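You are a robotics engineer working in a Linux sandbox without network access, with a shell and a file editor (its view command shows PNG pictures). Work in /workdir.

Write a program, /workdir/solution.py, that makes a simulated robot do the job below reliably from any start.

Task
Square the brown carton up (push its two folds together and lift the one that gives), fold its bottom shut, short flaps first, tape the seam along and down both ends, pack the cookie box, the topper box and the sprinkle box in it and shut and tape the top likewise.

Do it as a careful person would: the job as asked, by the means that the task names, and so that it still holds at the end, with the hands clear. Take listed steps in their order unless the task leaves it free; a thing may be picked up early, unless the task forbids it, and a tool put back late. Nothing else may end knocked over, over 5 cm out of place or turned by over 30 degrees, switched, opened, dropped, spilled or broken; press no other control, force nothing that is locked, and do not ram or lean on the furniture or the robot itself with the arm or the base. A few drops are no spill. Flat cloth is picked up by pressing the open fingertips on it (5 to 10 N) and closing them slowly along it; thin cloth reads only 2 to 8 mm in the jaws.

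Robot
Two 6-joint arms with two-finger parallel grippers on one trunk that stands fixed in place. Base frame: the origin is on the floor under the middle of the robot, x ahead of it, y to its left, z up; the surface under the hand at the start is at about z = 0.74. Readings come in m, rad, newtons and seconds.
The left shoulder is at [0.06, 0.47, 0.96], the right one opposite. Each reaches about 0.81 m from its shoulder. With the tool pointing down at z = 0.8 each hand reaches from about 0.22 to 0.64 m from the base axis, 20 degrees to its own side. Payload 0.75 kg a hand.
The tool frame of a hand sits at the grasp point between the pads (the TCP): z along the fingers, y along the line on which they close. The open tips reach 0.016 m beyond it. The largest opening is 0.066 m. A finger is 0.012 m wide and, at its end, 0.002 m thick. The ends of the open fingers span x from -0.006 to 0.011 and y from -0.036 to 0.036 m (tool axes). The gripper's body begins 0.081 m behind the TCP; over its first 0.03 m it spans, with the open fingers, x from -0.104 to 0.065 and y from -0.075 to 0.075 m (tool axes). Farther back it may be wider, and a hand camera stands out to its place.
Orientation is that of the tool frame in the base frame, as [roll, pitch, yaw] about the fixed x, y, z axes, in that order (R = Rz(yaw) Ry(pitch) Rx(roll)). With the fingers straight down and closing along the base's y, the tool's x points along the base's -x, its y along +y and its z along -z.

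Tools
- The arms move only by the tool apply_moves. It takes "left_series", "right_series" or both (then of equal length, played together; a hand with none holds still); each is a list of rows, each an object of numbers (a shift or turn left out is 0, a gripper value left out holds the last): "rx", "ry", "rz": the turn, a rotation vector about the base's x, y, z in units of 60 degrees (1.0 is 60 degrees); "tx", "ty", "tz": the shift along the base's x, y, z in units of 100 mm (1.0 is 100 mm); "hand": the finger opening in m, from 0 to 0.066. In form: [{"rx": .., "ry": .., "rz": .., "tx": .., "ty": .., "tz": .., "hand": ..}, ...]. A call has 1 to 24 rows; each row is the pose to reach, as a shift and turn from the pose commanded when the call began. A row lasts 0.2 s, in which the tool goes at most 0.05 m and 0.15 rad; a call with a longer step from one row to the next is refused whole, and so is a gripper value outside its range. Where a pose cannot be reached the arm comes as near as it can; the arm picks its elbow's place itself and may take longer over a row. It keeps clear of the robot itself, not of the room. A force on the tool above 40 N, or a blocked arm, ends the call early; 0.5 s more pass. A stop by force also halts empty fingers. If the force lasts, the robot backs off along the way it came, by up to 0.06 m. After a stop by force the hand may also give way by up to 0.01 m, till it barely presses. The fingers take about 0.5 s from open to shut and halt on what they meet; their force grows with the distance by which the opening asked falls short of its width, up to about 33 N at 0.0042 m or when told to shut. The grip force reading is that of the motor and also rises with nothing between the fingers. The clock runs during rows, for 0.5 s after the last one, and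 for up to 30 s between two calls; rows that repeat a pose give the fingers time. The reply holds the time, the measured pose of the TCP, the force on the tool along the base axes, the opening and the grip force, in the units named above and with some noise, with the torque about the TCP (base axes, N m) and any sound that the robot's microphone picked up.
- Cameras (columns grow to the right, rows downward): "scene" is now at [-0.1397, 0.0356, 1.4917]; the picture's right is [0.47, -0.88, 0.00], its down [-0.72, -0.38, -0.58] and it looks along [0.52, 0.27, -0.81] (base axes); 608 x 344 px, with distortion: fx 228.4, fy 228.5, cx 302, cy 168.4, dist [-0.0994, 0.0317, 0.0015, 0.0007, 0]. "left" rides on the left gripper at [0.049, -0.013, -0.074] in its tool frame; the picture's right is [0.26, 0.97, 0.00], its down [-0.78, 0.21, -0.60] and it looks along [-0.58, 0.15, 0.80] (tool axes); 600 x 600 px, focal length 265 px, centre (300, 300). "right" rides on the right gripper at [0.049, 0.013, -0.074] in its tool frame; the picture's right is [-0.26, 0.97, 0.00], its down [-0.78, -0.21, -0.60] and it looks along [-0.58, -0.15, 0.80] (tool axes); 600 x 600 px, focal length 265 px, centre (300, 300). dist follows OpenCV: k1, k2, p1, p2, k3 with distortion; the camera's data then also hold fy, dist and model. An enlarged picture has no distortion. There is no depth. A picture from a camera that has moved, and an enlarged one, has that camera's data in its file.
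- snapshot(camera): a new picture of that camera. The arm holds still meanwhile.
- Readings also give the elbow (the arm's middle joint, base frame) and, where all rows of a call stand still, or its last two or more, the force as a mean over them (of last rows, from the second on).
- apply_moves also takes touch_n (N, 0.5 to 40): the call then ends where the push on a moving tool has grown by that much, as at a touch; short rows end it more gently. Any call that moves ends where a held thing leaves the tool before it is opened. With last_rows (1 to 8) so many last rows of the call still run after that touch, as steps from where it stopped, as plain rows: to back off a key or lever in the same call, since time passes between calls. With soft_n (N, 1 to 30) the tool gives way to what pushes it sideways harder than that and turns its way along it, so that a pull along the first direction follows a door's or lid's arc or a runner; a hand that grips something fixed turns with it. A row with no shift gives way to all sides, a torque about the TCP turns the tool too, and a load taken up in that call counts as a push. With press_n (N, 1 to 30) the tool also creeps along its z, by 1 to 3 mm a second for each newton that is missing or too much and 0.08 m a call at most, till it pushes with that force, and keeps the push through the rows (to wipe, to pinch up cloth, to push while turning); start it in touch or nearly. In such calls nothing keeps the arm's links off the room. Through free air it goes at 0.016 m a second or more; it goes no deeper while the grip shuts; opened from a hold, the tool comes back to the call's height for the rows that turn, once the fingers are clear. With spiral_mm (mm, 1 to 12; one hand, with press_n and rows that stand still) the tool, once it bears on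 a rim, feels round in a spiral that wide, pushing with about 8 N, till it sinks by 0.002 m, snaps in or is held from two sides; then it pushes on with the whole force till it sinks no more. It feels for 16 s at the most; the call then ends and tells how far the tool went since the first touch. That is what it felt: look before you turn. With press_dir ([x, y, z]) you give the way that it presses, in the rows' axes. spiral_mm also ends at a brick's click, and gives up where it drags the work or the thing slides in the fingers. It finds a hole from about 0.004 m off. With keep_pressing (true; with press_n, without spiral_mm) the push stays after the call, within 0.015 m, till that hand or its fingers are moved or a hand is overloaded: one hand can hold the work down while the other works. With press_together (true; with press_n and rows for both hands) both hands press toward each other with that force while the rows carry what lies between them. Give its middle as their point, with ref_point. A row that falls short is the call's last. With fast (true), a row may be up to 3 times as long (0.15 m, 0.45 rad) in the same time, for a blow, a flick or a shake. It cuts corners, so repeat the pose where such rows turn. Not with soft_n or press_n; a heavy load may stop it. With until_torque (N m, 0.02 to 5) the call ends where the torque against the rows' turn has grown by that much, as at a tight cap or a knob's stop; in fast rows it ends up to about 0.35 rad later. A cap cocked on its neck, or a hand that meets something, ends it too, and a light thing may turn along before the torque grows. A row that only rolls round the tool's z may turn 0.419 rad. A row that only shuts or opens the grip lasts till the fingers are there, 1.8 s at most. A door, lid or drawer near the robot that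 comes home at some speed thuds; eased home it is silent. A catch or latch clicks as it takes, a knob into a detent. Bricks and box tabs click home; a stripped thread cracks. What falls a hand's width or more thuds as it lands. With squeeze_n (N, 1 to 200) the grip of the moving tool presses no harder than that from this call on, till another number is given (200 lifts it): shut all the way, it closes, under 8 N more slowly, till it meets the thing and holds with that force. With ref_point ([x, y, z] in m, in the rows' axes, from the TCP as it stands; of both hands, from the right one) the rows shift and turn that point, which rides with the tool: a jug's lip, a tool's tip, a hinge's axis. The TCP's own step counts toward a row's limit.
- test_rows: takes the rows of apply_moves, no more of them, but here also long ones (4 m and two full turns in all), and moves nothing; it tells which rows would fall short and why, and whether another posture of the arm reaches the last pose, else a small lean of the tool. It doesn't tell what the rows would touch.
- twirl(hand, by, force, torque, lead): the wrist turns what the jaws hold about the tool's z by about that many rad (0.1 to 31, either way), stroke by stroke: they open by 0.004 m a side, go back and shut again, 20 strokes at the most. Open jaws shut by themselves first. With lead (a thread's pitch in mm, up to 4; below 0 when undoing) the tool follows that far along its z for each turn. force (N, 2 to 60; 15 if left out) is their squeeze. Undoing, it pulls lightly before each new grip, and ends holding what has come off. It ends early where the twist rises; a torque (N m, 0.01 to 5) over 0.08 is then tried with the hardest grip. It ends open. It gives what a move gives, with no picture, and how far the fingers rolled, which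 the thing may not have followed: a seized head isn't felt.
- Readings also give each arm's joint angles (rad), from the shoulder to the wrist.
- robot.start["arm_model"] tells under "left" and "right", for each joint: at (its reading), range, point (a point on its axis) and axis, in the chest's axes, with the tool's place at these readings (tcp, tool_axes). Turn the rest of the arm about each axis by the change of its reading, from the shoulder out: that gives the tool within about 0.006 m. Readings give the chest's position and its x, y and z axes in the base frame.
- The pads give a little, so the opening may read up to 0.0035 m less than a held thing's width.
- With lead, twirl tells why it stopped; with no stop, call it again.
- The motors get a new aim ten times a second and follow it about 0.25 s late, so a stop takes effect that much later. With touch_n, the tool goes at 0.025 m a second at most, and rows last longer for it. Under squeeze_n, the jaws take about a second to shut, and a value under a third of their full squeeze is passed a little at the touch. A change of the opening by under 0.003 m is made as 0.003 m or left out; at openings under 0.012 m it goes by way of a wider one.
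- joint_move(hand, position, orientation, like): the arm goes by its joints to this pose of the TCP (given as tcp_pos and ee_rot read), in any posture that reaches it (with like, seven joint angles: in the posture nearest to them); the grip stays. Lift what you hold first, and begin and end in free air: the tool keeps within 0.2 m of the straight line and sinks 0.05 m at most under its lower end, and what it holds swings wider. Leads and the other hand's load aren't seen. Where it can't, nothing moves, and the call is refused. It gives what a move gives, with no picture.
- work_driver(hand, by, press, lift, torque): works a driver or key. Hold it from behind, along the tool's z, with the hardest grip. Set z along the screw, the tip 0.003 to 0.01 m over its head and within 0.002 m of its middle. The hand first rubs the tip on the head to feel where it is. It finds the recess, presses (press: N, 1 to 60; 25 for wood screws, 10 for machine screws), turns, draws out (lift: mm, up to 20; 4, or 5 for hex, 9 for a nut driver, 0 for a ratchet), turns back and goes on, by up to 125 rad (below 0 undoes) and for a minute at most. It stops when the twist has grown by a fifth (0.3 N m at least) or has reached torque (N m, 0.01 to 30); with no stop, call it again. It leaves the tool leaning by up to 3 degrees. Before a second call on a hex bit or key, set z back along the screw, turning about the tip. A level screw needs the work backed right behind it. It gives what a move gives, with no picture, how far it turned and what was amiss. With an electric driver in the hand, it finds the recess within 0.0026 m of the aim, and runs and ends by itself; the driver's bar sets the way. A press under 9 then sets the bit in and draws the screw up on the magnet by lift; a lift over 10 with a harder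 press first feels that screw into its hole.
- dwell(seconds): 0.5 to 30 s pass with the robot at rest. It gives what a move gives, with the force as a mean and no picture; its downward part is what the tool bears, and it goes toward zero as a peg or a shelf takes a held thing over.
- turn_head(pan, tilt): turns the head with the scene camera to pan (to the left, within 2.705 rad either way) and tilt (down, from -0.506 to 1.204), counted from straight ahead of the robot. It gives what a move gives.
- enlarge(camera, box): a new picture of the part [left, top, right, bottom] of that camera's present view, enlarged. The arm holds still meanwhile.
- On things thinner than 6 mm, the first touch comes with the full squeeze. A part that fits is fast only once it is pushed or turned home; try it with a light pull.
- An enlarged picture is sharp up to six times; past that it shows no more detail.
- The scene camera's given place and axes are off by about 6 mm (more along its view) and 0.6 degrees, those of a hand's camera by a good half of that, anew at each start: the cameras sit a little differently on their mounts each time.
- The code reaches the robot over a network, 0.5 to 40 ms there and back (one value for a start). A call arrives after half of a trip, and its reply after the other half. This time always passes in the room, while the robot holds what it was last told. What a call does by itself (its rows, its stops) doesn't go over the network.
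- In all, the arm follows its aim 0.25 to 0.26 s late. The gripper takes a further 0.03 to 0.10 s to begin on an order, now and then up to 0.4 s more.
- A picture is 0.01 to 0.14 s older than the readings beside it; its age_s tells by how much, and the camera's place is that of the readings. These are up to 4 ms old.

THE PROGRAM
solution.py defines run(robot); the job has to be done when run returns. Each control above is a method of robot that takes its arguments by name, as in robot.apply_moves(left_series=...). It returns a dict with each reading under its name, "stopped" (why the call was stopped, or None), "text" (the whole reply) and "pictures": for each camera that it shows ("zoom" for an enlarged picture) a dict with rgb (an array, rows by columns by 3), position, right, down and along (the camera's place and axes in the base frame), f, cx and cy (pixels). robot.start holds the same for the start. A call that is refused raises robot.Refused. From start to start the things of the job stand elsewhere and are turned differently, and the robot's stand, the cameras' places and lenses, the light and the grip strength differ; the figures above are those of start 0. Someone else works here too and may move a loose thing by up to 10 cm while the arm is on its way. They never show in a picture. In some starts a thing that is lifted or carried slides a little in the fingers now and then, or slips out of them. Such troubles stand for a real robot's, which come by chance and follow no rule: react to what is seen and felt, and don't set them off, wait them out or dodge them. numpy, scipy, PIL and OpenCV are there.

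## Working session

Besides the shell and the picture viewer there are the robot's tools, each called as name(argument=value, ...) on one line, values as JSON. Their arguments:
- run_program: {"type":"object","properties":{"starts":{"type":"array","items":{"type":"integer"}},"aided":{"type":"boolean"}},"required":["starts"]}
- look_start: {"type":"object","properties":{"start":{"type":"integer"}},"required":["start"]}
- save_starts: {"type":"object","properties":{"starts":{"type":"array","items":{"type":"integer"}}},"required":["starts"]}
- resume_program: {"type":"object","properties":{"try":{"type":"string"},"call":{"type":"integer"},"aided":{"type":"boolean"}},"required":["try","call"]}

Start 0 reads:
clock: 0.0
left_tcp_pos: [0.3633, 0.379, 1.0231]
left_ee_rot: [3.135, -0.019, 3.14]
left_ft_force: [-0.4, -0.2, -0.2]
left_wrist_torque: [0.0, -0.02, 0.03]
left_grip_width: 0.066
left_finger_force: 0.0
left_joint angles: [0.291, -0.119, 0.0, 1.831, -0.002, 1.45, 0.29]
left_elbow: [0.0829, 0.463, 1.2648]
right_tcp_pos: [0.2866, -0.026, 1.058]
right_ee_rot: [-3.121, -0.012, -3.135]
right_ft_force: [-0.3, 0.4, 0.1]
right_wrist_torque: [0.02, 0.0, 0.01]
right_grip_width: 0.066
right_finger_force: 0.0
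right_joint angles: [1.1, 0.579, 0.0, 0.724, 0.002, 1.862, 1.093]
right_elbow: [0.1571, -0.2792, 1.1779]
chest position: [-0.0001, -0.0, 0.9599]
chest axes: [[1.0, 0.0, 0.0], [0.0, 1.0, 0.0], [0.0, 0.0, 1.0]]
head pan, tilt: [0.487, 0.948]
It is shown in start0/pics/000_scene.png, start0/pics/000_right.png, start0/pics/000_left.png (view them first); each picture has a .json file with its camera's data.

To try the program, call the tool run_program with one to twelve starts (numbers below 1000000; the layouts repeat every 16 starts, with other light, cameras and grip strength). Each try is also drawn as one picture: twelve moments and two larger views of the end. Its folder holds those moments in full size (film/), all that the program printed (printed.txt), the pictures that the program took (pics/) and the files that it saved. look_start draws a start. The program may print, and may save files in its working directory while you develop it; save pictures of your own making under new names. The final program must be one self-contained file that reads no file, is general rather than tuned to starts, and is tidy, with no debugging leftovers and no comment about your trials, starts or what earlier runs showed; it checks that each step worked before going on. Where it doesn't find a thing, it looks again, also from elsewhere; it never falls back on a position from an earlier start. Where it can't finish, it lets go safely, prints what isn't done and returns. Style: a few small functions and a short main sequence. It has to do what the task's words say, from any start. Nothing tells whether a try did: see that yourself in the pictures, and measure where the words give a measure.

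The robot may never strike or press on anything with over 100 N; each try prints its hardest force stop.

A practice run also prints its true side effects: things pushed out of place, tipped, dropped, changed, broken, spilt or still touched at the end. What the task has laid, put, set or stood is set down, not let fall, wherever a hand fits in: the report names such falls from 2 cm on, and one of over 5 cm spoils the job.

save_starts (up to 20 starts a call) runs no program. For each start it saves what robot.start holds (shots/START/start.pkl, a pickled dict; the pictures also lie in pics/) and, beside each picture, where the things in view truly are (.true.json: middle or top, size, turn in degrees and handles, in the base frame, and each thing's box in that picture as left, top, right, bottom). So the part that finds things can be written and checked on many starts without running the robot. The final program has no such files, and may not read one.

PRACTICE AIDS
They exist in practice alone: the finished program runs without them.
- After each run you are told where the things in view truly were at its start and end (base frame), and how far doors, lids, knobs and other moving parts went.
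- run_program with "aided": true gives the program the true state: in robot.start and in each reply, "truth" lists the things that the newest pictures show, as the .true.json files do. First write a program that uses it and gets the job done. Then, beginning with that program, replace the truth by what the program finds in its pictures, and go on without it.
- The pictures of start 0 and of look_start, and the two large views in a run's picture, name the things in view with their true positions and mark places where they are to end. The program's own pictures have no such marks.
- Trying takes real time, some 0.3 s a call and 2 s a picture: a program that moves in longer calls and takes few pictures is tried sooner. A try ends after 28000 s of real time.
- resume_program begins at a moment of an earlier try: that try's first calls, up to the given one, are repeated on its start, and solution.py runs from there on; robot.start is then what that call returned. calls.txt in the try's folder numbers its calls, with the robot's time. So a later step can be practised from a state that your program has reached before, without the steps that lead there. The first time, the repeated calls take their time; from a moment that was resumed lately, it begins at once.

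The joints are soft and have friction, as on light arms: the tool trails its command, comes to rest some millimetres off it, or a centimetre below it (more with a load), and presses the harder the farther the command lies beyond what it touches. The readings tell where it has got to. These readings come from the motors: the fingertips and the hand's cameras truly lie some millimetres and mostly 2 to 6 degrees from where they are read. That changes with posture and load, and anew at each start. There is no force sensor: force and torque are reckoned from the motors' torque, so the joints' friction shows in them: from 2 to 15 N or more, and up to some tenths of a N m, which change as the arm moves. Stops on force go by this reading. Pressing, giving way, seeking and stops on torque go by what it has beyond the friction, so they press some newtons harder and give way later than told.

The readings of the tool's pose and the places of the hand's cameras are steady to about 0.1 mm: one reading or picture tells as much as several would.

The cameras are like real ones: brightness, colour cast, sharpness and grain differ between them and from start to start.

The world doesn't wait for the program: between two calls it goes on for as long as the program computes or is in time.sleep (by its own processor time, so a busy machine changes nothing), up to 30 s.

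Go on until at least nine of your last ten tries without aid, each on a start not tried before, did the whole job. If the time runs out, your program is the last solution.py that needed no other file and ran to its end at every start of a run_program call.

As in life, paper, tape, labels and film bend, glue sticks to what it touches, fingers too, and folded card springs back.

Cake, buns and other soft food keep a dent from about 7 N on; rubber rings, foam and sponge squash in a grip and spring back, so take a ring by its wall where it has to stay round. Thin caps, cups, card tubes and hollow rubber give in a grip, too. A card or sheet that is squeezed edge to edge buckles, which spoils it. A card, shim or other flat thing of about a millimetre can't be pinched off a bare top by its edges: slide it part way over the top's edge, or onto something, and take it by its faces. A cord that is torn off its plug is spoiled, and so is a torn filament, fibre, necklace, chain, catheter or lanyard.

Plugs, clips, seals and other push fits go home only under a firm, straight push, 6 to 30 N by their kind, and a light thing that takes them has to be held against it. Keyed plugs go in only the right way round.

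```bash
cd /workdir; ls -laR . | head -50; cat start0/pics/*.json; nproc; free -g; python3 --version
```

```text
.:
total 16
drwxr-xr-x  4 agent agent 4096 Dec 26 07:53 .
drwxr-xr-x 22 root  root  4096 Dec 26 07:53 ..
drwxr-xr-x  2 agent agent 4096 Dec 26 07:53 pics
drwxr-xr-x  3 agent agent 4096 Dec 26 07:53 start0

./pics:
total 8
drwxr-xr-x 2 agent agent 4096 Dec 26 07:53 .
drwxr-xr-x 4 agent agent 4096 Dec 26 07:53 ..

./start0:
total 12
drwxr-xr-x 3 agent agent 4096 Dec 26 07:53 .
drwxr-xr-x 4 agent agent 4096 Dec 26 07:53 ..
drwxr-xr-x 2 agent agent 4096 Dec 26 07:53 pics

./start0/pics:
total 1224
drwxr-xr-x 2 agent agent   4096 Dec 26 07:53 .
drwxr-xr-x 3 agent agent   4096 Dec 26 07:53 ..
-rw-r--r-- 1 agent agent    197 Jan  1  1970 000_left.json
-rw-r--r-- 1 agent agent 442776 Jan  1  1970 000_left.png
-rw-r--r-- 1 agent agent    200 Jan  1  1970 000_right.json
-rw-r--r-- 1 agent agent 498514 Jan  1  1970 000_right.png
-rw-r--r-- 1 agent agent    276 Jan  1  1970 000_scene.json
-rw-r--r-- 1 agent agent 285441 Jan  1  1970 000_scene.png
{"position": [0.3158, 0.3652, 1.0979], "right": [-0.2525, 0.9676, 0.0121], "down": [0.7875, 0.1982, 0.5836], "along": [0.5623, 0.1569, -0.812], "f": 265.0, "cx": 300.0, "cy": 300.0, "age_s": 0.036}{"position": [0.2394, -0.0114, 1.1322], "right": [0.2516, 0.9676, -0.0232], "down": [0.7837, -0.1896, 0.5915], "along": [0.568, -0.1669, -0.8059], "f": 265.0, "cx": 300.0, "cy": 300.0, "age_s": 0.047}{"position": [-0.1397, 0.0356, 1.4917], "right": [0.4677, -0.8839, 0.0], "down": [-0.718, -0.3799, -0.5832], "along": [0.5155, 0.2727, -0.8123], "f": 228.4, "cx": 302.0, "cy": 168.4, "fy": 228.5, "dist": [-0.0994, 0.0317, 0.0015, 0.0007, 0], "model": "radial", "age_s": 0.047}2
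               total        used        free      shared  buff/cache   available
Mem:               3           0           3           0           0           3
Swap:              0           0           0
Python 3.13.15
```

View /workdir/start0/pics/000_scene.png

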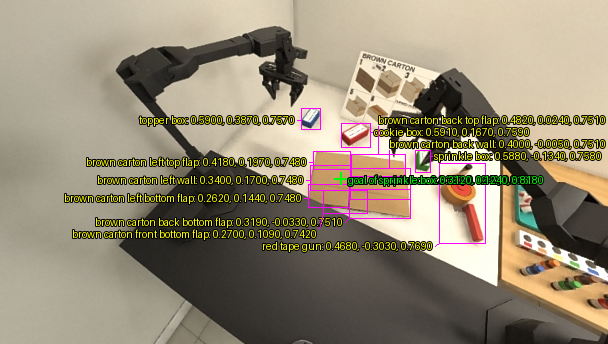

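View /workdir/start0/pics/000_right.png

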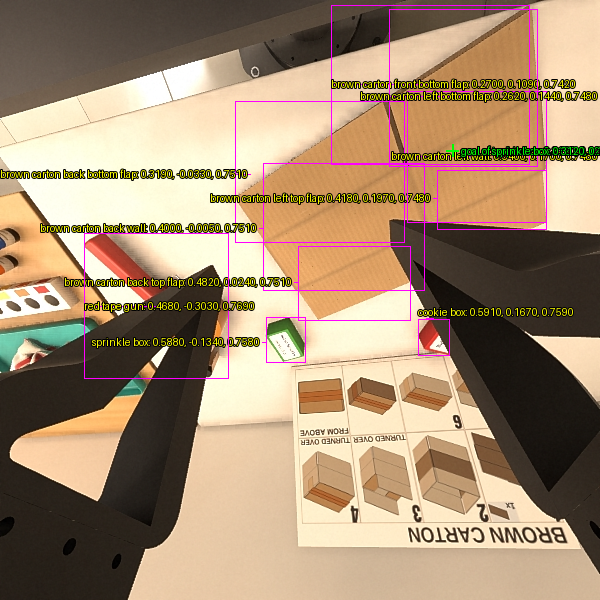

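View /workdir/start0/pics/000_left.png

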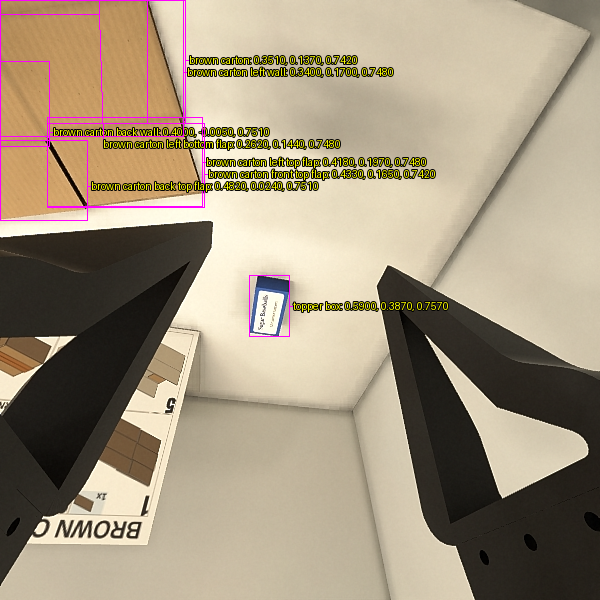

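save_starts(starts=[0,1,2,3,4,5,6,7,8,9,10,11,12,13,14,15])

```text
shots/0: start.pkl, pics/000_scene.true.json, pics/000_right.true.json, pics/000_left.true.json
shots/1: start.pkl, pics/000_scene.true.json, pics/000_right.true.json, pics/000_left.true.json
shots/2: start.pkl, pics/000_scene.true.json, pics/000_right.true.json, pics/000_left.true.json
shots/3: start.pkl, pics/000_scene.true.json, pics/000_right.true.json, pics/000_left.true.json
shots/4: start.pkl, pics/000_scene.true.json, pics/000_right.true.json, pics/000_left.true.json
shots/5: start.pkl, pics/000_scene.true.json, pics/000_right.true.json, pics/000_left.true.json
shots/6: start.pkl, pics/000_scene.true.json, pics/000_right.true.json, pics/000_left.true.json
shots/7: start.pkl, pics/000_scene.true.json, pics/000_right.true.json, pics/000_left.true.json
shots/8: start.pkl, pics/000_scene.true.json, pics/000_right.true.json, pics/000_left.true.json
shots/9: start.pkl, pics/000_scene.true.json, pics/000_right.true.json, pics/000_left.true.json
shots/10: start.pkl, pics/000_scene.true.json, pics/000_right.true.json, pics/000_left.true.json
shots/11: start.pkl, pics/000_scene.true.json, pics/000_right.true.json, pics/000_left.true.json
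shots/12: start.pkl, pics/000_scene.true.json, pics/000_right.true.json, pics/000_left.true.json
shots/13: start.pkl, pics/000_scene.true.json, pics/000_right.true.json, pics/000_left.true.json
shots/14: start.pkl, pics/000_scene.true.json, pics/000_right.true.json, pics/000_left.true.json
shots/15: start.pkl, pics/000_scene.true.json, pics/000_right.true.json, pics/000_left.true.json
```

look_start(start=1)

```text
clock: 0.0
left_tcp_pos: [0.3819, 0.4631, 1.0403]
left_ee_rot: [3.14, -0.017, -3.141]
left_ft_force: [0.3, -1.0, 0.1]
left_wrist_torque: [-0.02, 0.01, 0.0]
left_grip_width: 0.066
left_finger_force: 0.1
left_joint angles: [0.023, -0.11, 0.0, 1.763, -0.002, 1.506, 0.023]
left_elbow: [0.0861, 0.4689, 1.265]
right_tcp_pos: [0.2835, 0.037, 0.9413]
right_ee_rot: [-3.121, -0.01, -3.133]
right_ft_force: [0.2, 1.3, -0.8]
right_wrist_torque: [-0.01, -0.01, 0.0]
right_grip_width: 0.066
right_finger_force: 0.1
right_joint angles: [1.155, 0.817, 0.0, 0.691, 0.002, 1.658, 1.145]
right_elbow: [0.165, -0.2329, 1.122]
chest position: [0.0001, -0.0001, 0.9602]
chest axes: [[1.0, 0.0, 0.0], [0.0, 1.0, 0.0], [0.0, 0.0, 1.0]]
head pan, tilt: [0.208, 0.757]
pictures: runs/002_start1/pics/000_scene.png, runs/002_start1/pics/000_right.png, runs/002_start1/pics/000_left.png
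```

```bash
cd /workdir; ls shots/0 shots/0/pics; cat shots/0/pics/000_scene.true.json; python3 -c "
import pickle
d=pickle.load(open('shots/0/start.pkl','rb'))
for k,v in d.items():
    if k=='pictures':
        for c,p in v.items(): print(c,{a:(b.shape if a=='rgb' else b) for a,b in p.items()})
    else: print(k,repr(v))
"
```

```text
shots/0:
pics
start.pkl

shots/0/pics:
000_left.json
000_left.png
000_left.true.json
000_right.json
000_right.png
000_right.true.json
000_scene.json
000_scene.png
000_scene.true.json
{"time_s": 0.0, "things": [{"name": "brown carton", "centre": [0.351, 0.137, 0.742], "size": [0.22, 0.096, 0.004], "yaw": -71.0, "tilt": 0, "foot_top_z": [0.74, 0.743]}, {"name": "cookie box", "centre": [0.591, 0.167, 0.759], "size": [0.115, 0.056, 0.038], "yaw": 154.0, "tilt": 0, "foot_top_z": [0.74, 0.778], "box": [341, 123, 370, 147]}, {"name": "brown carton inside", "top": [0.312, 0.124, 0.818], "size": [0.208, 0.138], "yaw": -71.0}, {"name": "topper box", "centre": [0.59, 0.387, 0.757], "size": [0.095, 0.05, 0.034], "yaw": -179.0, "tilt": 0, "foot_top_z": [0.74, 0.774], "box": [301, 108, 320, 129]}, {"name": "sprinkle box", "centre": [0.588, -0.134, 0.758], "size": [0.075, 0.046, 0.036], "yaw": 13.0, "tilt": 0, "foot_top_z": [0.74, 0.776], "box": [415, 150, 430, 172]}, {"name": "brown carton back bottom flap", "centre": [0.319, -0.033, 0.751], "handles": [[0.302, -0.076, 0.751]], "moves": "turns", "axis": [0.33, -0.95, 0.0], "pivot": [0.355, -0.02, 0.751], "now": 0.0, "shut_open": [90.0, 0.0], "box": [349, 189, 410, 218]}, {"name": "brown carton back wall", "centre": [0.4, -0.005, 0.751], "moves": "turns", "axis": [-0.95, -0.33, 0.0], "pivot": [0.436, -0.109, 0.749], "now": 178.0, "shut_open": [90.0, 0.0], "box": [350, 168, 410, 199]}, {"name": "brown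 carton left top flap", "centre": [0.418, 0.197, 0.748], "handles": [[0.446, 0.207, 0.748]], "moves": "turns", "axis": [-0.32, 0.95, -0.03], "pivot": [0.382, 0.185, 0.748], "now": 0.0, "shut_open": [90.0, 0.0], "box": [313, 151, 350, 169]}, {"name": "brown carton left wall", "centre": [0.34, 0.17, 0.748], "moves": "turns", "axis": [-0.95, -0.33, 0.0], "pivot": [0.364, 0.099, 0.749], "now": 2.0, "shut_open": [90.0, 0.0], "box": [310, 165, 350, 190]}, {"name": "brown carton front bottom flap", "centre": [0.27, 0.109, 0.742], "handles": [[0.23, 0.133, 0.742]], "moves": "turns", "axis": [-0.33, 0.95, 0.0], "pivot": [0.306, 0.122, 0.742], "now": 0.0, "shut_open": [90.0, 0.0], "box": [323, 190, 367, 213]}, {"name": "brown carton left bottom flap", "centre": [0.262, 0.144, 0.748], "handles": [[0.242, 0.111, 0.749]], "moves": "turns", "axis": [0.32, -0.95, 0.03], "pivot": [0.298, 0.156, 0.748], "now": 0.0, "shut_open": [90.0, 0.0], "box": [308, 184, 349, 207]}, {"name": "brown carton front top flap", "centre": [0.433, 0.165, 0.742], "handles": [[0.461, 0.175, 0.742]], "moves": "turns", "axis": [0.33, -0.95, 0.0], "pivot": [0.397, 0.153, 0.742], "now": 0.0, "shut_open": [90.0, 0.0]}, {"name": "brown carton back top flap", "centre": [0.482, 0.024, 0.751], "handles": [[0.51, 0.033, 0.751]], "moves": "turns", "axis": [-0.33, 0.95, 0.0], "pivot": [0.446, 0.011, 0.751], "now": 0.0, "shut_open": [90.0, 0.0], "box": [351, 154, 405, 176]}, {"name": "red tape gun", "centre": [0.468, -0.303, 0.769], "size": [0.307, 0.125, 0.058], "yaw": 20.0, "tilt": 0, "foot_top_z": [0.74, 0.798], "handles": [[0.386, -0.351, 0.769]], "box": [439, 163, 485, 243]}]}stopped None
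text 'clock: 0.0\nleft_tcp_pos: [0.3633, 0.379, 1.0231]\nleft_ee_rot: [3.135, -0.019, 3.14]\nleft_ft_force: [-0.4, -0.2, -0.2]\nleft_wrist_torque: [0.0, -0.02, 0.03]\nleft_grip_width: 0.066\nleft_finger_force: 0.0\nleft_joint angles: [0.291, -0.119, 0.0, 1.831, -0.002, 1.45, 0.29]\nleft_elbow: [0.0829, 0.463, 1.2648]\nright_tcp_pos: [0.2866, -0.026, 1.058]\nright_ee_rot: [-3.121, -0.012, -3.135]\nright_ft_force: [-0.3, 0.4, 0.1]\nright_wrist_torque: [0.02, 0.0, 0.01]\nright_grip_width: 0.066\nright_finger_force: 0.0\nright_joint angles: [1.1, 0.579, 0.0, 0.724, 0.002, 1.862, 1.093]\nright_elbow: [0.1571, -0.2792, 1.1779]\nchest position: [-0.0001, -0.0, 0.9599]\nchest axes: [[1.0, 0.0, 0.0], [0.0, 1.0, 0.0], [0.0, 0.0, 1.0]]\nhead pan, tilt: [0.487, 0.948]'
clock 0.0
left_tcp_pos [0.3633, 0.379, 1.0231]
left_ee_rot [3.135, -0.019, 3.14]
left_ft_force [-0.4, -0.2, -0.2]
left_wrist_torque [0.0, -0.02, 0.03]
left_grip_width 0.066
left_finger_force 0.0
left_joint angles [0.291, -0.119, 0.0, 1.831, -0.002, 1.45, 0.29]
left_elbow [0.0829, 0.463, 1.2648]
right_tcp_pos [0.2866, -0.026, 1.058]
right_ee_rot [-3.121, -0.012, -3.135]
right_ft_force [-0.3, 0.4, 0.1]
right_wrist_torque [0.02, 0.0, 0.01]
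right_grip_width 0.066
right_finger_force 0.0
right_joint angles [1.1, 0.579, 0.0, 0.724, 0.002, 1.862, 1.093]
right_elbow [0.1571, -0.2792, 1.1779]
chest position [-0.0001, -0.0, 0.9599]
chest axes [[1.0, 0.0, 0.0], [0.0, 1.0, 0.0], [0.0, 0.0, 1.0]]
head pan, tilt [0.487, 0.948]
scene {'position': array([-0.1397,  0.0356,  1.4917]), 'right': array([ 0.4677, -0.8839,  0.    ]), 'down': array([-0.718 , -0.3799, -0.5832]), 'along': array([ 0.5155,  0.2727, -0.8123]), 'f': 228.4, 'cx': 302.0, 'cy': 168.4, 'fy': 228.5, 'dist': array([-0.0994,  0.0317,  0.0015,  0.0007,  0.    ]), 'model': 'radial', 'age_s': 0.047, 'rgb': (344, 608, 3)}
right {'position': array([ 0.2394, -0.0114,  1.1322]), 'right': array([ 0.2516,  0.9676, -0.0232]), 'down': array([ 0.7837, -0.1896,  0.5915]), 'along': array([ 0.568 , -0.1669, -0.8059]), 'f': 265.0, 'cx': 300.0, 'cy': 300.0, 'age_s': 0.047, 'rgb': (600, 600, 3)}
left {'position': array([0.3158, 0.3652, 1.0979]), 'right': array([-0.2525,  0.9676,  0.0121]), 'down': array([0.7875, 0.1982, 0.5836]), 'along': array([ 0.5623,  0.1569, -0.812 ]), 'f': 265.0, 'cx': 300.0, 'cy': 300.0, 'age_s': 0.036, 'rgb': (600, 600, 3)}
arm_model {'left': {'at': [0.29199, -0.11781, 0.0, 1.83015, -0.00105, 1.44985, 0.28955], 'range': [[-3.05433, 3.05433], [-1.81514, 1.22173], [0.0, 0.0], [0.03491, 3.10669], [-3.05433, 3.05433], [-1.8326, 2.19911], [-3.05433, 3.05433]], 'point': [[0.06, 0.47, -0.048], [0.06, 0.47, 0.0], [0.06, 0.47, 0.0], [0.0828, 0.4631, 0.3049], [0.2725, 0.4061, 0.2767], [0.3673, 0.3777, 0.2626], [0.3653, 0.3784, 0.1579]], 'axis': [[0.0, 0.0, -1.0], [0.2878, 0.9577, 0.0], [0.0, 0.0, 0.0], [0.2878, 0.9577, 0.0], [-0.9481, 0.2849, 0.1409], [0.2879, 0.9577, 0.001], [0.0194, -0.0068, 0.9998]], 'slides': [False, False, False, False, False, False, False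], 'tcp': [0.3635, 0.379, 0.0629], 'tool_axes': [[-0.9998, 0.0016, 0.0186], [0.0017, 1.0, 0.0068], [-0.0186, 0.0068, -0.9998]]}, 'right': {'at': [1.09886, 0.57927, 0.0, 0.72396, 0.0014, 1.86314, 1.0917], 'range': [[-3.05433, 3.05433], [-1.81514, 1.22173], [0.0, 0.0], [0.03491, 3.10669], [-3.05433, 3.05433], [-1.8326, 2.19911], [-3.05433, 3.05433]], 'point': [[0.06, -0.47, -0.0481], [0.06, -0.47, 0.0], [0.06, -0.47, 0.0], [0.1573, -0.2793, 0.2184], [0.245, -0.1075, 0.2713], [0.2889, -0.0216, 0.2977], [0.2876, -0.0239, 0.193]], 'axis': [[0.0, 0.0, 1.0], [-0.8907, 0.4547, 0.0], [0.0, 0.0, 0.0], [-0.8907, 0.4547, 0.0], [0.4385, 0.859, 0.2643], [-0.8908, 0.4544, 0.0013], [-0.0124, -0.0216, -0.9997]], 'slides': [False, False, False, False, False, False, False], 'tcp': [0.2865, -0.0259, 0.098], 'tool_axes': [[-0.9999, -0.0065, 0.0118], [-0.0068, 0.9997, -0.0215], [-0.0116, -0.0216, -0.9997]]}}
```

View /workdir/shots/0/pics/000_scene.png

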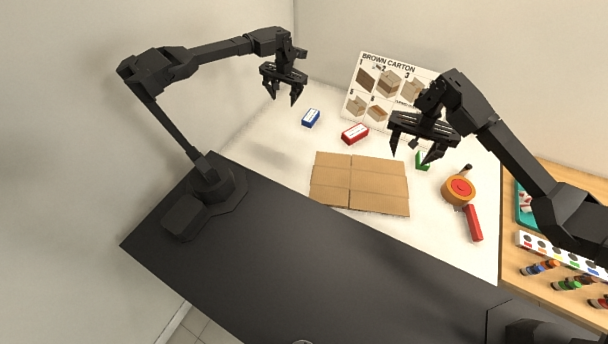

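View /workdir/runs/002_start1/pics/000_scene.png

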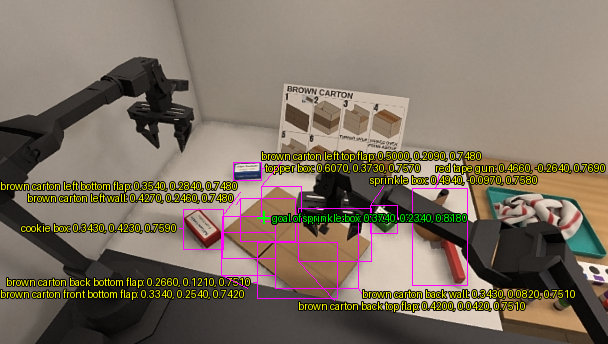

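```bash
cd /workdir; mkdir -p dev v; cat > dev/tab.py <<'E'
import json,glob
from PIL import Image
for s in range(16):
    th={}
    for c in ['scene','left','right']:
        for t in json.load(open(f'shots/{s}/pics/000_{c}.true.json'))['things']:
            th.setdefault(t['name'],t)
    print('---',s)
    for n in ['brown carton','brown carton inside','cookie box','topper box','sprinkle box','red tape gun']:
        t=th.get(n)
        if t: print('  ',n,t.get('centre',t.get('top')),t['size'],t['yaw'],t.get('handles',''))
    print('   others',[n for n in th if not n.startswith('brown') and n not in ['cookie box','topper box','sprinkle box','red tape gun']])
for k in range(2):
    im=Image.new('RGB',(608*3,344*3))
    for i in range(8):
        im.paste(Image.open(f'shots/{k*8+i}/pics/000_scene.png'),(608*(i%3),344*(i//3)))
    im.save(f'v/all{k}.png')
E
python3 dev/tab.py
```

```text
--- 0
   brown carton [0.351, 0.137, 0.742] [0.22, 0.096, 0.004] -71.0 
   brown carton inside [0.312, 0.124, 0.818] [0.208, 0.138] -71.0 
   cookie box [0.591, 0.167, 0.759] [0.115, 0.056, 0.038] 154.0 
   topper box [0.59, 0.387, 0.757] [0.095, 0.05, 0.034] -179.0 
   sprinkle box [0.588, -0.134, 0.758] [0.075, 0.046, 0.036] 13.0 
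   red tape gun [0.468, -0.303, 0.769] [0.307, 0.125, 0.058] 20.0 [[0.386, -0.351, 0.769]]
   others []
--- 1
   brown carton [0.411, 0.215, 0.742] [0.22, 0.096, 0.004] -117.0 
   brown carton inside [0.374, 0.234, 0.818] [0.208, 0.138] -117.0 
   cookie box [0.343, 0.423, 0.759] [0.115, 0.056, 0.038] 58.0 
   topper box [0.607, 0.373, 0.757] [0.095, 0.05, 0.034] -74.0 
   sprinkle box [0.494, -0.097, 0.758] [0.075, 0.046, 0.036] 51.0 
   red tape gun [0.466, -0.264, 0.769] [0.307, 0.125, 0.058] 9.0 [[0.376, -0.296, 0.769]]
   others []
--- 2
   brown carton [0.452, 0.147, 0.742] [0.22, 0.096, 0.004] -96.0 
   brown carton inside [0.41, 0.152, 0.818] [0.208, 0.138] -96.0 
   cookie box [0.42, 0.376, 0.759] [0.115, 0.056, 0.038] -104.0 
   topper box [0.707, 0.406, 0.757] [0.095, 0.05, 0.034] 91.0 
   sprinkle box [0.695, -0.283, 0.758] [0.075, 0.046, 0.036] 101.0 
   red tape gun [0.448, -0.285, 0.769] [0.307, 0.125, 0.058] 10.0 [[0.359, -0.318, 0.769]]
   others []
--- 3
   brown carton [0.387, 0.044, 0.742] [0.22, 0.096, 0.004] -95.0 
   brown carton inside [0.345, 0.048, 0.818] [0.208, 0.138] -95.0 
   cookie box [0.31, 0.327, 0.759] [0.115, 0.056, 0.038] -99.0 
   topper box [0.507, 0.229, 0.757] [0.095, 0.05, 0.034] 64.0 
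   sprinkle box [0.57, -0.108, 0.758] [0.075, 0.046, 0.036] 128.0 
   red tape gun [0.42, -0.284, 0.769] [0.307, 0.125, 0.058] -1.0 [[0.326, -0.3, 0.769]]
   others ['carton leaflet']
--- 4
   brown carton [0.365, 0.117, 0.742] [0.22, 0.096, 0.004] -62.0 
   brown carton inside [0.328, 0.097, 0.818] [0.208, 0.138] -62.0 
   cookie box [0.338, 0.438, 0.759] [0.115, 0.056, 0.038] -24.0 
   topper box [0.596, 0.213, 0.757] [0.095, 0.05, 0.034] -17.0 
   sprinkle box [0.576, -0.162, 0.758] [0.075, 0.046, 0.036] 57.0 
   red tape gun [0.43, -0.326, 0.769] [0.307, 0.125, 0.058] 14.0 [[0.343, -0.364, 0.769]]
   others []
--- 5
   brown carton [0.426, 0.137, 0.742] [0.22, 0.096, 0.004] -83.0 
   brown carton inside [0.384, 0.132, 0.818] [0.208, 0.138] -83.0 
   cookie box [0.296, 0.398, 0.759] [0.115, 0.056, 0.038] -134.0 
   topper box [0.541, 0.361, 0.757] [0.095, 0.05, 0.034] -118.0 
   sprinkle box [0.625, -0.099, 0.758] [0.075, 0.046, 0.036] 102.0 
   red tape gun [0.463, -0.319, 0.769] [0.307, 0.125, 0.058] 2.0 [[0.37, -0.341, 0.769]]
   others []
--- 6
   brown carton inside [0.422, 0.075, 0.818] [0.208, 0.138] -98.0 
   cookie box [0.72, 0.322, 0.759] [0.115, 0.056, 0.038] -143.0 
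   topper box [0.686, 0.15, 0.757] [0.095, 0.05, 0.034] 50.0 
   sprinkle box [0.633, -0.189, 0.758] [0.075, 0.046, 0.036] 139.0 
   red tape gun [0.532, -0.335, 0.769] [0.307, 0.125, 0.058] 8.0 [[0.441, -0.365, 0.769]]
   others []
--- 7
   brown carton [0.419, 0.026, 0.742] [0.22, 0.096, 0.004] -107.0 
   brown carton inside [0.379, 0.038, 0.818] [0.208, 0.138] -107.0 
   cookie box [0.391, 0.32, 0.759] [0.115, 0.056, 0.038] -148.0 
   topper box [0.512, 0.263, 0.757] [0.095, 0.05, 0.034] 104.0 
   sprinkle box [0.634, -0.058, 0.758] [0.075, 0.046, 0.036] -57.0 
   others []
--- 8
   brown carton [0.423, 0.14, 0.742] [0.22, 0.096, 0.004] -90.0 
   brown carton inside [0.381, 0.14, 0.818] [0.208, 0.138] -90.0 
   cookie box [0.437, 0.342, 0.759] [0.115, 0.056, 0.038] 0.0 
   topper box [0.613, 0.227, 0.757] [0.095, 0.05, 0.034] -118.0 
   sprinkle box [0.621, -0.114, 0.758] [0.075, 0.046, 0.036] -77.0 
   red tape gun [0.452, -0.321, 0.769] [0.307, 0.125, 0.058] 10.0 [[0.363, -0.354, 0.769]]
   others []
--- 9
   brown carton [0.403, 0.156, 0.742] [0.22, 0.096, 0.004] -79.0 
   brown carton inside [0.362, 0.148, 0.818] [0.208, 0.138] -79.0 
   cookie box [0.357, 0.359, 0.759] [0.115, 0.056, 0.038] -105.0 
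   topper box [0.617, 0.263, 0.757] [0.095, 0.05, 0.034] 78.0 
   sprinkle box [0.537, -0.158, 0.758] [0.075, 0.046, 0.036] 6.0 
   red tape gun [0.456, -0.324, 0.769] [0.307, 0.125, 0.058] 4.0 [[0.364, -0.347, 0.769]]
   others []
--- 10
   brown carton [0.392, 0.167, 0.742] [0.22, 0.096, 0.004] 1.0 
   brown carton inside [0.392, 0.125, 0.818] [0.208, 0.138] 1.0 
   cookie box [0.548, 0.383, 0.759] [0.115, 0.056, 0.038] -126.0 
   topper box [0.391, 0.394, 0.757] [0.095, 0.05, 0.034] -60.0 
   sprinkle box [0.55, -0.141, 0.758] [0.075, 0.046, 0.036] 77.0 
   red tape gun [0.445, -0.319, 0.769] [0.307, 0.125, 0.058] 0.0 [[0.352, -0.336, 0.769]]
   others []
--- 11
   brown carton inside [0.381, 0.14, 0.818] [0.208, 0.138] -90.0 
   cookie box [0.619, 0.215, 0.759] [0.115, 0.056, 0.038] -132.0 
   topper box [0.625, 0.426, 0.757] [0.095, 0.05, 0.034] 88.0 
   sprinkle box [0.505, -0.179, 0.758] [0.075, 0.046, 0.036] 169.0 
   red tape gun [0.452, -0.321, 0.769] [0.307, 0.125, 0.058] 10.0 [[0.363, -0.354, 0.769]]
   others []
--- 12
   brown carton inside [0.441, 0.164, 0.818] [0.208, 0.138] -118.0 
   cookie box [0.378, 0.411, 0.759] [0.115, 0.056, 0.038] -59.0 
   topper box [0.621, 0.363, 0.757] [0.095, 0.05, 0.034] -39.0 
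   sprinkle box [0.548, -0.12, 0.758] [0.075, 0.046, 0.036] 45.0 
   red tape gun [0.438, -0.314, 0.769] [0.307, 0.125, 0.058] 18.0 [[0.355, -0.36, 0.769]]
   others []
--- 13
   brown carton [0.324, 0.243, 0.742] [0.22, 0.096, 0.004] -80.0 
   brown carton inside [0.282, 0.236, 0.818] [0.208, 0.138] -80.0 
   cookie box [0.449, 0.414, 0.759] [0.115, 0.056, 0.038] 170.0 
   topper box [0.596, 0.278, 0.757] [0.095, 0.05, 0.034] 12.0 
   sprinkle box [0.572, -0.066, 0.758] [0.075, 0.046, 0.036] -8.0 
   red tape gun [0.412, -0.208, 0.769] [0.307, 0.125, 0.058] 0.0 [[0.319, -0.225, 0.769]]
   others []
--- 14
   brown carton [0.388, 0.118, 0.742] [0.22, 0.096, 0.004] -49.0 
   brown carton inside [0.356, 0.091, 0.818] [0.208, 0.138] -49.0 
   cookie box [0.324, 0.354, 0.759] [0.115, 0.056, 0.038] 106.0 
   topper box [0.671, 0.388, 0.757] [0.095, 0.05, 0.034] -119.0 
   sprinkle box [0.681, -0.229, 0.758] [0.075, 0.046, 0.036] 101.0 
   red tape gun [0.396, -0.309, 0.769] [0.307, 0.125, 0.058] 25.0 [[0.319, -0.364, 0.769]]
   others []
--- 15
   brown carton [0.444, 0.106, 0.742] [0.22, 0.096, 0.004] -83.0 
   brown carton inside [0.402, 0.101, 0.818] [0.208, 0.138] -83.0 
   cookie box [0.398, 0.349, 0.759] [0.115, 0.056, 0.038] 34.0 
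   topper box [0.6, 0.415, 0.757] [0.095, 0.05, 0.034] 54.0 
   sprinkle box [0.659, -0.224, 0.758] [0.075, 0.046, 0.036] 99.0 
   others []
```

View /workdir/v/all0.png

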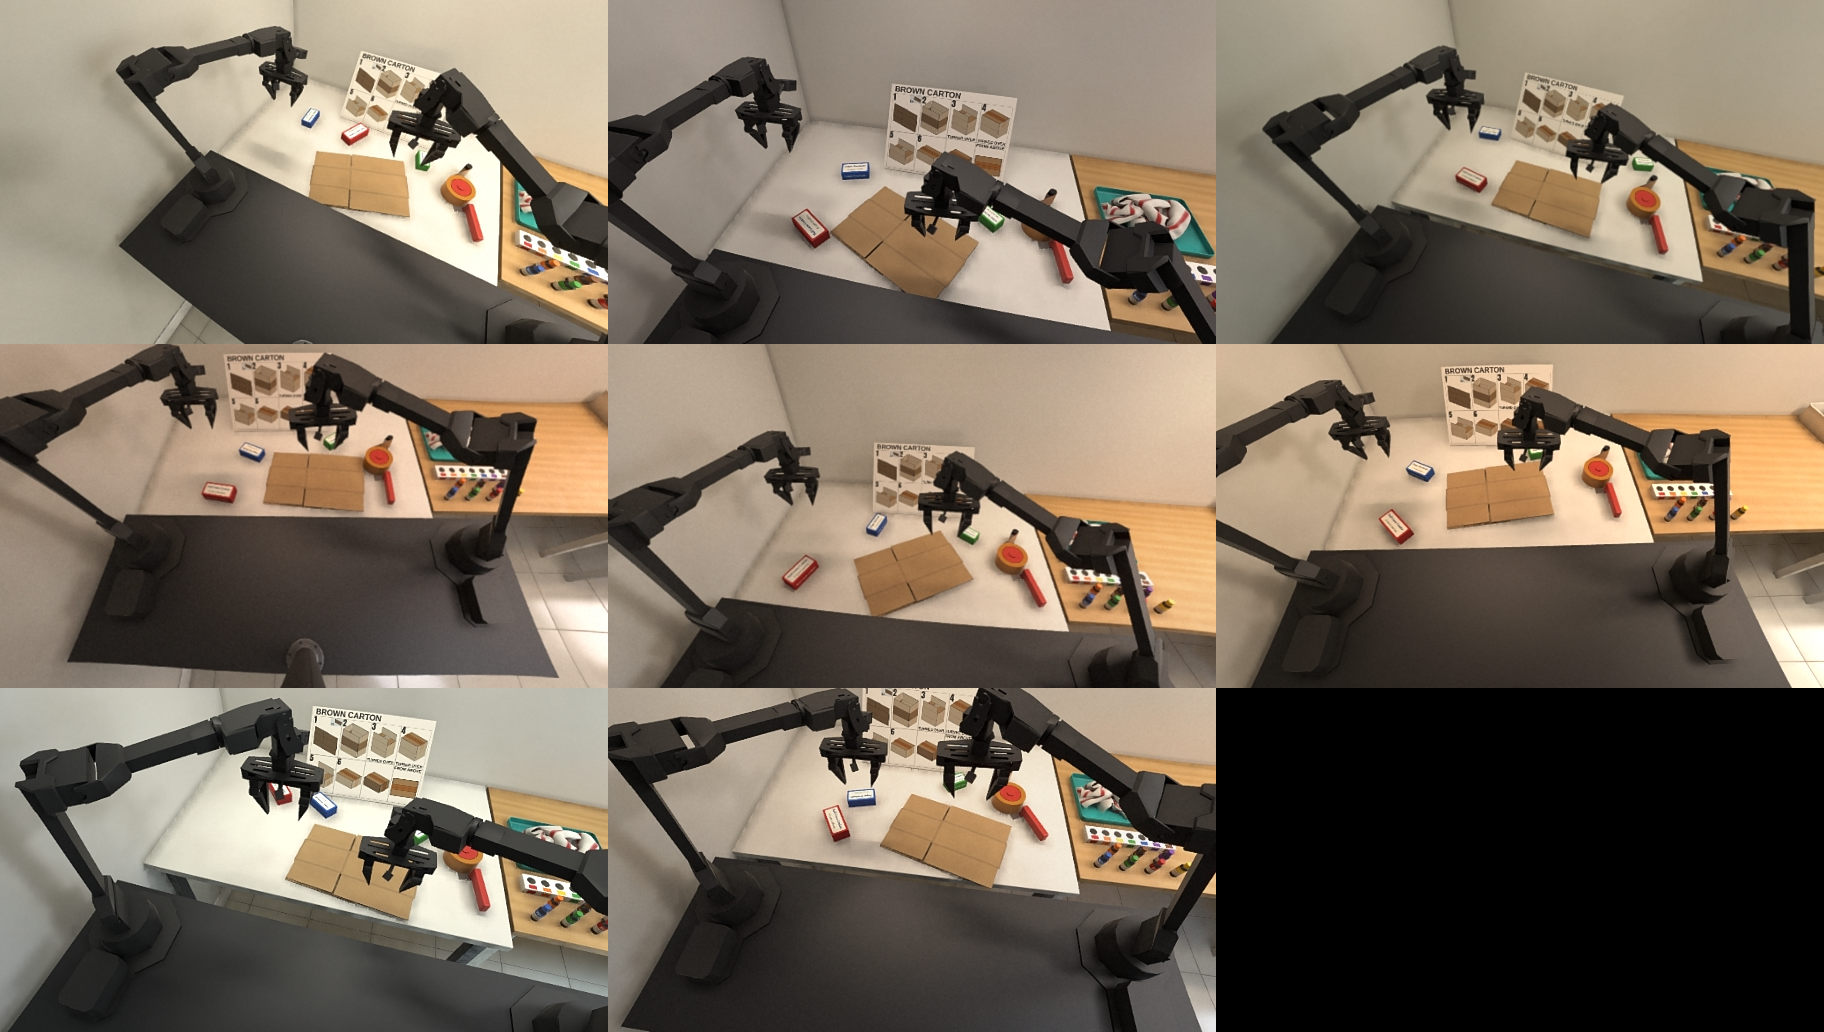

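View /workdir/v/all1.png

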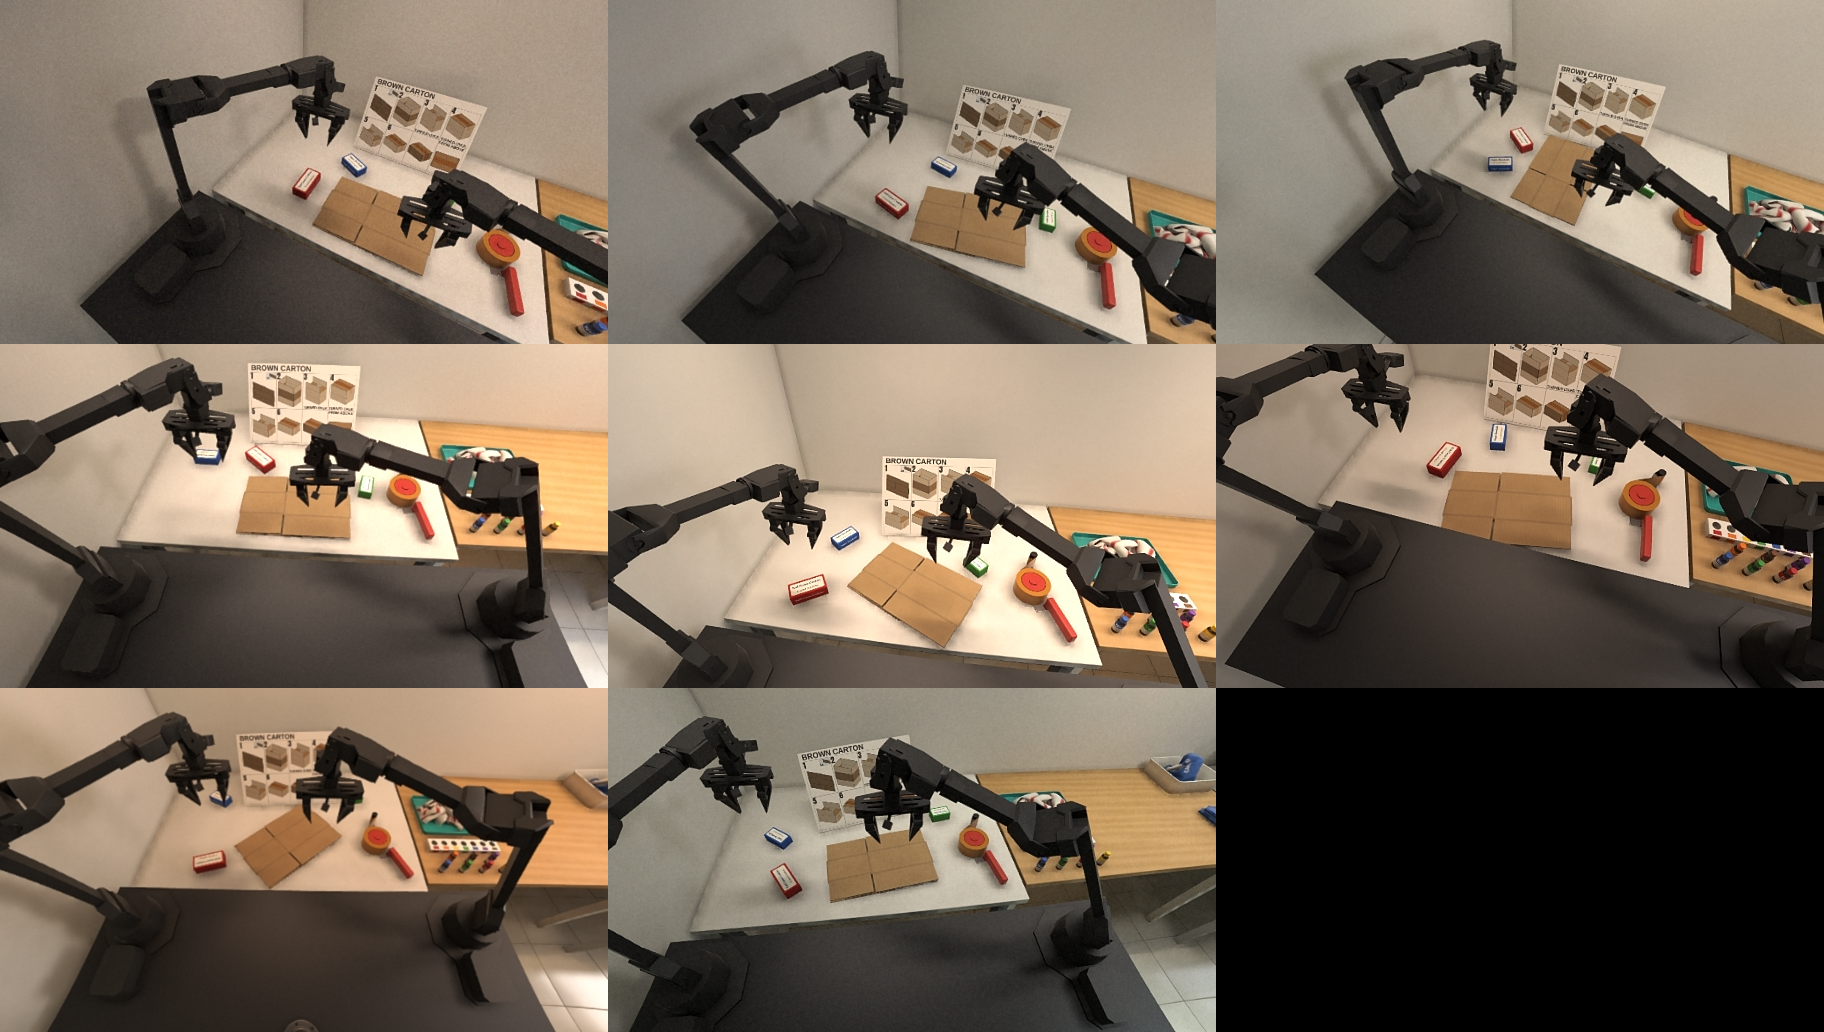

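```bash
cd /workdir; cat > solution.py <<'E'
import numpy as np, time, os, sys
from scipy.spatial.transform import Rotation as Rot
def run(robot):
    print([a for a in dir(robot) if not a.startswith('_')])
    print(os.getcwd(), sys.version)
    r=robot.apply_moves(right_series=[dict(ty=-0.4*i,tx=0.05*i) for i in range(1,12)])
    print(r['text']); print(r.keys()); print({k:list(v) for k,v in r['pictures'].items()})
    print(r.get('truth'))
    r=robot.turn_head(pan=0.0,tilt=0.75)
    print(r['text'], list(r['pictures']))
    r=robot.snapshot(camera='scene')
    p=r['pictures']['scene']
    def px(P):
        d=np.array(P)-p['position']; z=d@p['along']
        return p['cx']+p['f']*d@p['right']/z, p['cy']+p['f']*d@p['down']/z
    for P,h in [((0.75,0.1,0.87),60),((0.45,-0.32,0.77),55),((0.42,0.07,0.75),65)]:
        u,v=px(P)
        r=robot.enlarge(camera='scene',box=[int(u-h),int(v-h*.8),int(u+h),int(v+h*.8)])
        print(r['text']); print({a:(b.shape if a=='rgb' else b) for a,b in r['pictures']['zoom'].items()})
    r=robot.snapshot(camera='right')
    r=robot.enlarge(camera='right',box=[100,50,450,400])
    print({a:(b.shape if a=='rgb' else b) for a,b in r['pictures']['zoom'].items()})
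    print(robot.test_rows(right_series=[dict(tz=-1.0),dict(tz=-1.0,tx=5)]))
E
```

```text
(no output)
```

run_program(starts=[8], aided=true)

```text
start 8: the program ran to its end; ended at 4 s after 9 calls; force stops 0; side effects: none; picture: runs/003_start8/film.png
truly, at the start (base frame, m): brown carton middle [0.423, 0.14, 0.742], turned -90.0 degrees; cookie box middle [0.437, 0.342, 0.759], turned 0.0 degrees; brown carton inside top [0.381, 0.14, 0.818], turned -90.0 degrees; topper box middle [0.613, 0.227, 0.757], turned -118.0 degrees; sprinkle box middle [0.621, -0.114, 0.758], turned -77.0 degrees; brown carton back bottom flap middle [0.337, -0.01, 0.751], turned to 0.0 degrees (shut 90.0, open 0.0); brown carton back wall middle [0.423, -0.01, 0.751], turned to 178.0 degrees (shut 90.0, open 0.0); brown carton front bottom flap middle [0.337, 0.14, 0.742], turned to 0.0 degrees (shut 90.0, open 0.0); brown carton back top flap middle [0.509, -0.01, 0.751], turned to 0.0 degrees (shut 90.0, open 0.0); brown carton left bottom flap middle [0.34, 0.175, 0.748], turned to 0.0 degrees (shut 90.0, open 0.0); brown carton left wall middle [0.423, 0.175, 0.748], turned to 2.0 degrees (shut 90.0, open 0.0); brown carton left top flap middle [0.505, 0.175, 0.748], turned to 0.0 degrees (shut 90.0, open 0.0); brown carton front top flap middle [0.509, 0.14, 0.742], turned to 0.0 degrees (shut 90.0, open 0.0); red tape gun middle [0.452, -0.321, 0.769], turned 10.0 degrees
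truly, at the end (base frame, m): brown carton middle [0.423, 0.14, 0.742], turned -90.0 degrees; cookie box middle [0.437, 0.342, 0.759], turned 0.0 degrees; brown carton inside top [0.381, 0.14, 0.818], turned -90.0 degrees; topper box middle [0.613, 0.227, 0.757], turned -118.0 degrees; sprinkle box middle [0.621, -0.114, 0.758], turned -77.0 degrees; small dropper bottle middle [0.358, -0.529, 0.773], turned -115.0 degrees; small dropper bottle middle [0.398, -0.571, 0.773], turned -90.0 degrees; small dropper bottle middle [0.358, -0.613, 0.773], turned -65.0 degrees; small dropper bottle middle [0.398, -0.655, 0.773], turned -115.0 degrees; small dropper bottle middle [0.358, -0.697, 0.773], turned -90.0 degrees; colour holder middle [0.468, -0.655, 0.753], turned -90.0 degrees; red tape gun middle [0.452, -0.321, 0.769], turned 10.0 degrees; brown carton left wall middle [0.423, 0.175, 0.748], turned to 2.0 degrees (shut 90.0, open 0.0); brown carton left bottom flap middle [0.34, 0.175, 0.748], turned to 0.0 degrees (shut 90.0, open 0.0); small dropper bottle middle [0.398, -0.739, 0.773], turned -65.0 degrees; brown carton left top flap middle [0.505, 0.175, 0.748], turned to 0.0 degrees (shut 90.0, open 0.0)
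truly, parts that move: brown carton back bottom flap turns from 90 (shut) to 0 (open) degrees: 0 at the start, 0 to 0 on the way, 0 at the end; brown carton back wall turns from 90 (shut) to 0 (open) degrees: 178 at the start, 178 to 178 on the way, 178 at the end; brown carton front bottom flap turns from 90 (shut) to 0 (open) degrees: 0 at the start, 0 to 0 on the way, 0 at the end; brown carton back top flap turns from 90 (shut) to 0 (open) degrees: 0 at the start, 0 to 0 on the way, 0 at the end; brown carton left bottom flap turns from 90 (shut) to 0 (open) degrees: 0 at the start, 0 to 0 on the way, 0 at the end; brown carton left wall turns from 90 (shut) to 0 (open) degrees: 2 at the start, 2 to 2 on the way, 2 at the end; brown carton left top flap turns from 90 (shut) to 0 (open) degrees: 0 at the start, 0 to 0 on the way, 0 at the end; brown carton front top flap turns from 90 (shut) to 0 (open) degrees: 0 at the start, 0 to 0 on the way, 0 at the end
': [0.22, 0.096, 0.004], 'yaw': -90.0, 'tilt': 0, 'foot_top_z': [0.74, 0.743]}, {'name': 'cookie box', 'centre': [0.437, 0.342, 0.759], 'size': [0.115, 0.056, 0.038], 'yaw': 0.0, 'tilt': 0, 'foot_top_z': [0.74, 0.778]}, {'name': 'brown carton inside', 'top': [0.381, 0.14, 0.818], 'size': [0.208, 0.138], 'yaw': -90.0}, {'name': 'topper box', 'centre': [0.613, 0.227, 0.757], 'size': [0.095, 0.05, 0.034], 'yaw': -118.0, 'tilt': 0, 'foot_top_z': [0.74, 0.774]}, {'name': 'sprinkle box', 'centre': [0.621, -0.114, 0.758], 'size': [0.075, 0.046, 0.036], 'yaw': -77.0, 'tilt': 0, 'foot_top_z': [0.74, 0.776]}, {'name': 'small dropper bottle', 'centre': [0.358, -0.529, 0.773], 'size': [0.024, 0.024, 0.066], 'yaw': -115.0, 'tilt': 0, 'foot_top_z': [0.74, 0.806]}, {'name': 'small dropper bottle', 'centre': [0.398, -0.571, 0.773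], 'size': [0.024, 0.024, 0.066], 'yaw': -90.0, 'tilt': 0, 'foot_top_z': [0.74, 0.806]}, {'name': 'small dropper bottle', 'centre': [0.358, -0.613, 0.773], 'size': [0.024, 0.024, 0.066], 'yaw': -65.0, 'tilt': 0, 'foot_top_z': [0.74, 0.806]}, {'name': 'small dropper bottle', 'centre': [0.398, -0.655, 0.773], 'size': [0.024, 0.024, 0.066], 'yaw': -115.0, 'tilt': 0, 'foot_top_z': [0.74, 0.806]}, {'name': 'small dropper bottle', 'centre': [0.358, -0.697, 0.773], 'size': [0.024, 0.024, 0.066], 'yaw': -90.0, 'tilt': 0, 'foot_top_z': [0.74, 0.806]}, {'name': 'colour holder', 'centre': [0.468, -0.655, 0.753], 'size': [0.3, 0.056, 0.025], 'yaw': -90.0, 'tilt': 0, 'foot_top_z': [0.74, 0.765]}, {'name': 'red tape gun', 'centre': [0.452, -0.321, 0.769], 'size': [0.307, 0.125, 0.058], 'yaw': 10.0, 'tilt': 0, 'foot_top_z': [0.74, 0.798], 'handles': [[0.363, -0.354, 0.769]]}, {'name': 'brown carton left wall', 'centre': [0.423, 0.175, 0.748], 'moves': 'turns', 'axis': [-1.0, 0.0, 0.0], 'pivot': [0.423, 0.1, 0.749], 'now': 2.0, 'shut_open': [90.0, 0.0]}, {'name': 'brown carton left bottom flap', 'centre': [0.34, 0.175, 0.748], 'handles': [[0.311, 0.151, 0.749]], 'moves': 'turns', 'axis': [0.0, -1.0, 0.03], 'pivot': [0.379, 0.175, 0.748], 'now': 0.0, 'shut_open': [90.0, 0.0]}, {'name': 'small dropper bottle', 'centre': [0.398, -0.739, 0.773], 'size': [0.024, 0.024, 0.066], 'yaw': -65.0, 'tilt': 0, 'foot_top_z': [0.74, 0.806]}, {'name': 'brown carton left top flap', 'centre': [0.505, 0.175, 0.748], 'handles': [[0.535, 0.175, 0.748]], 'moves': 'turns', 'axis': [0.0, 1.0, -0.03], 'pivot': [0.467, 0.175, 0.748], 'now': 0.0, 'shut_open': [90.0, 0.0]}], 'pictures': {}}
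```

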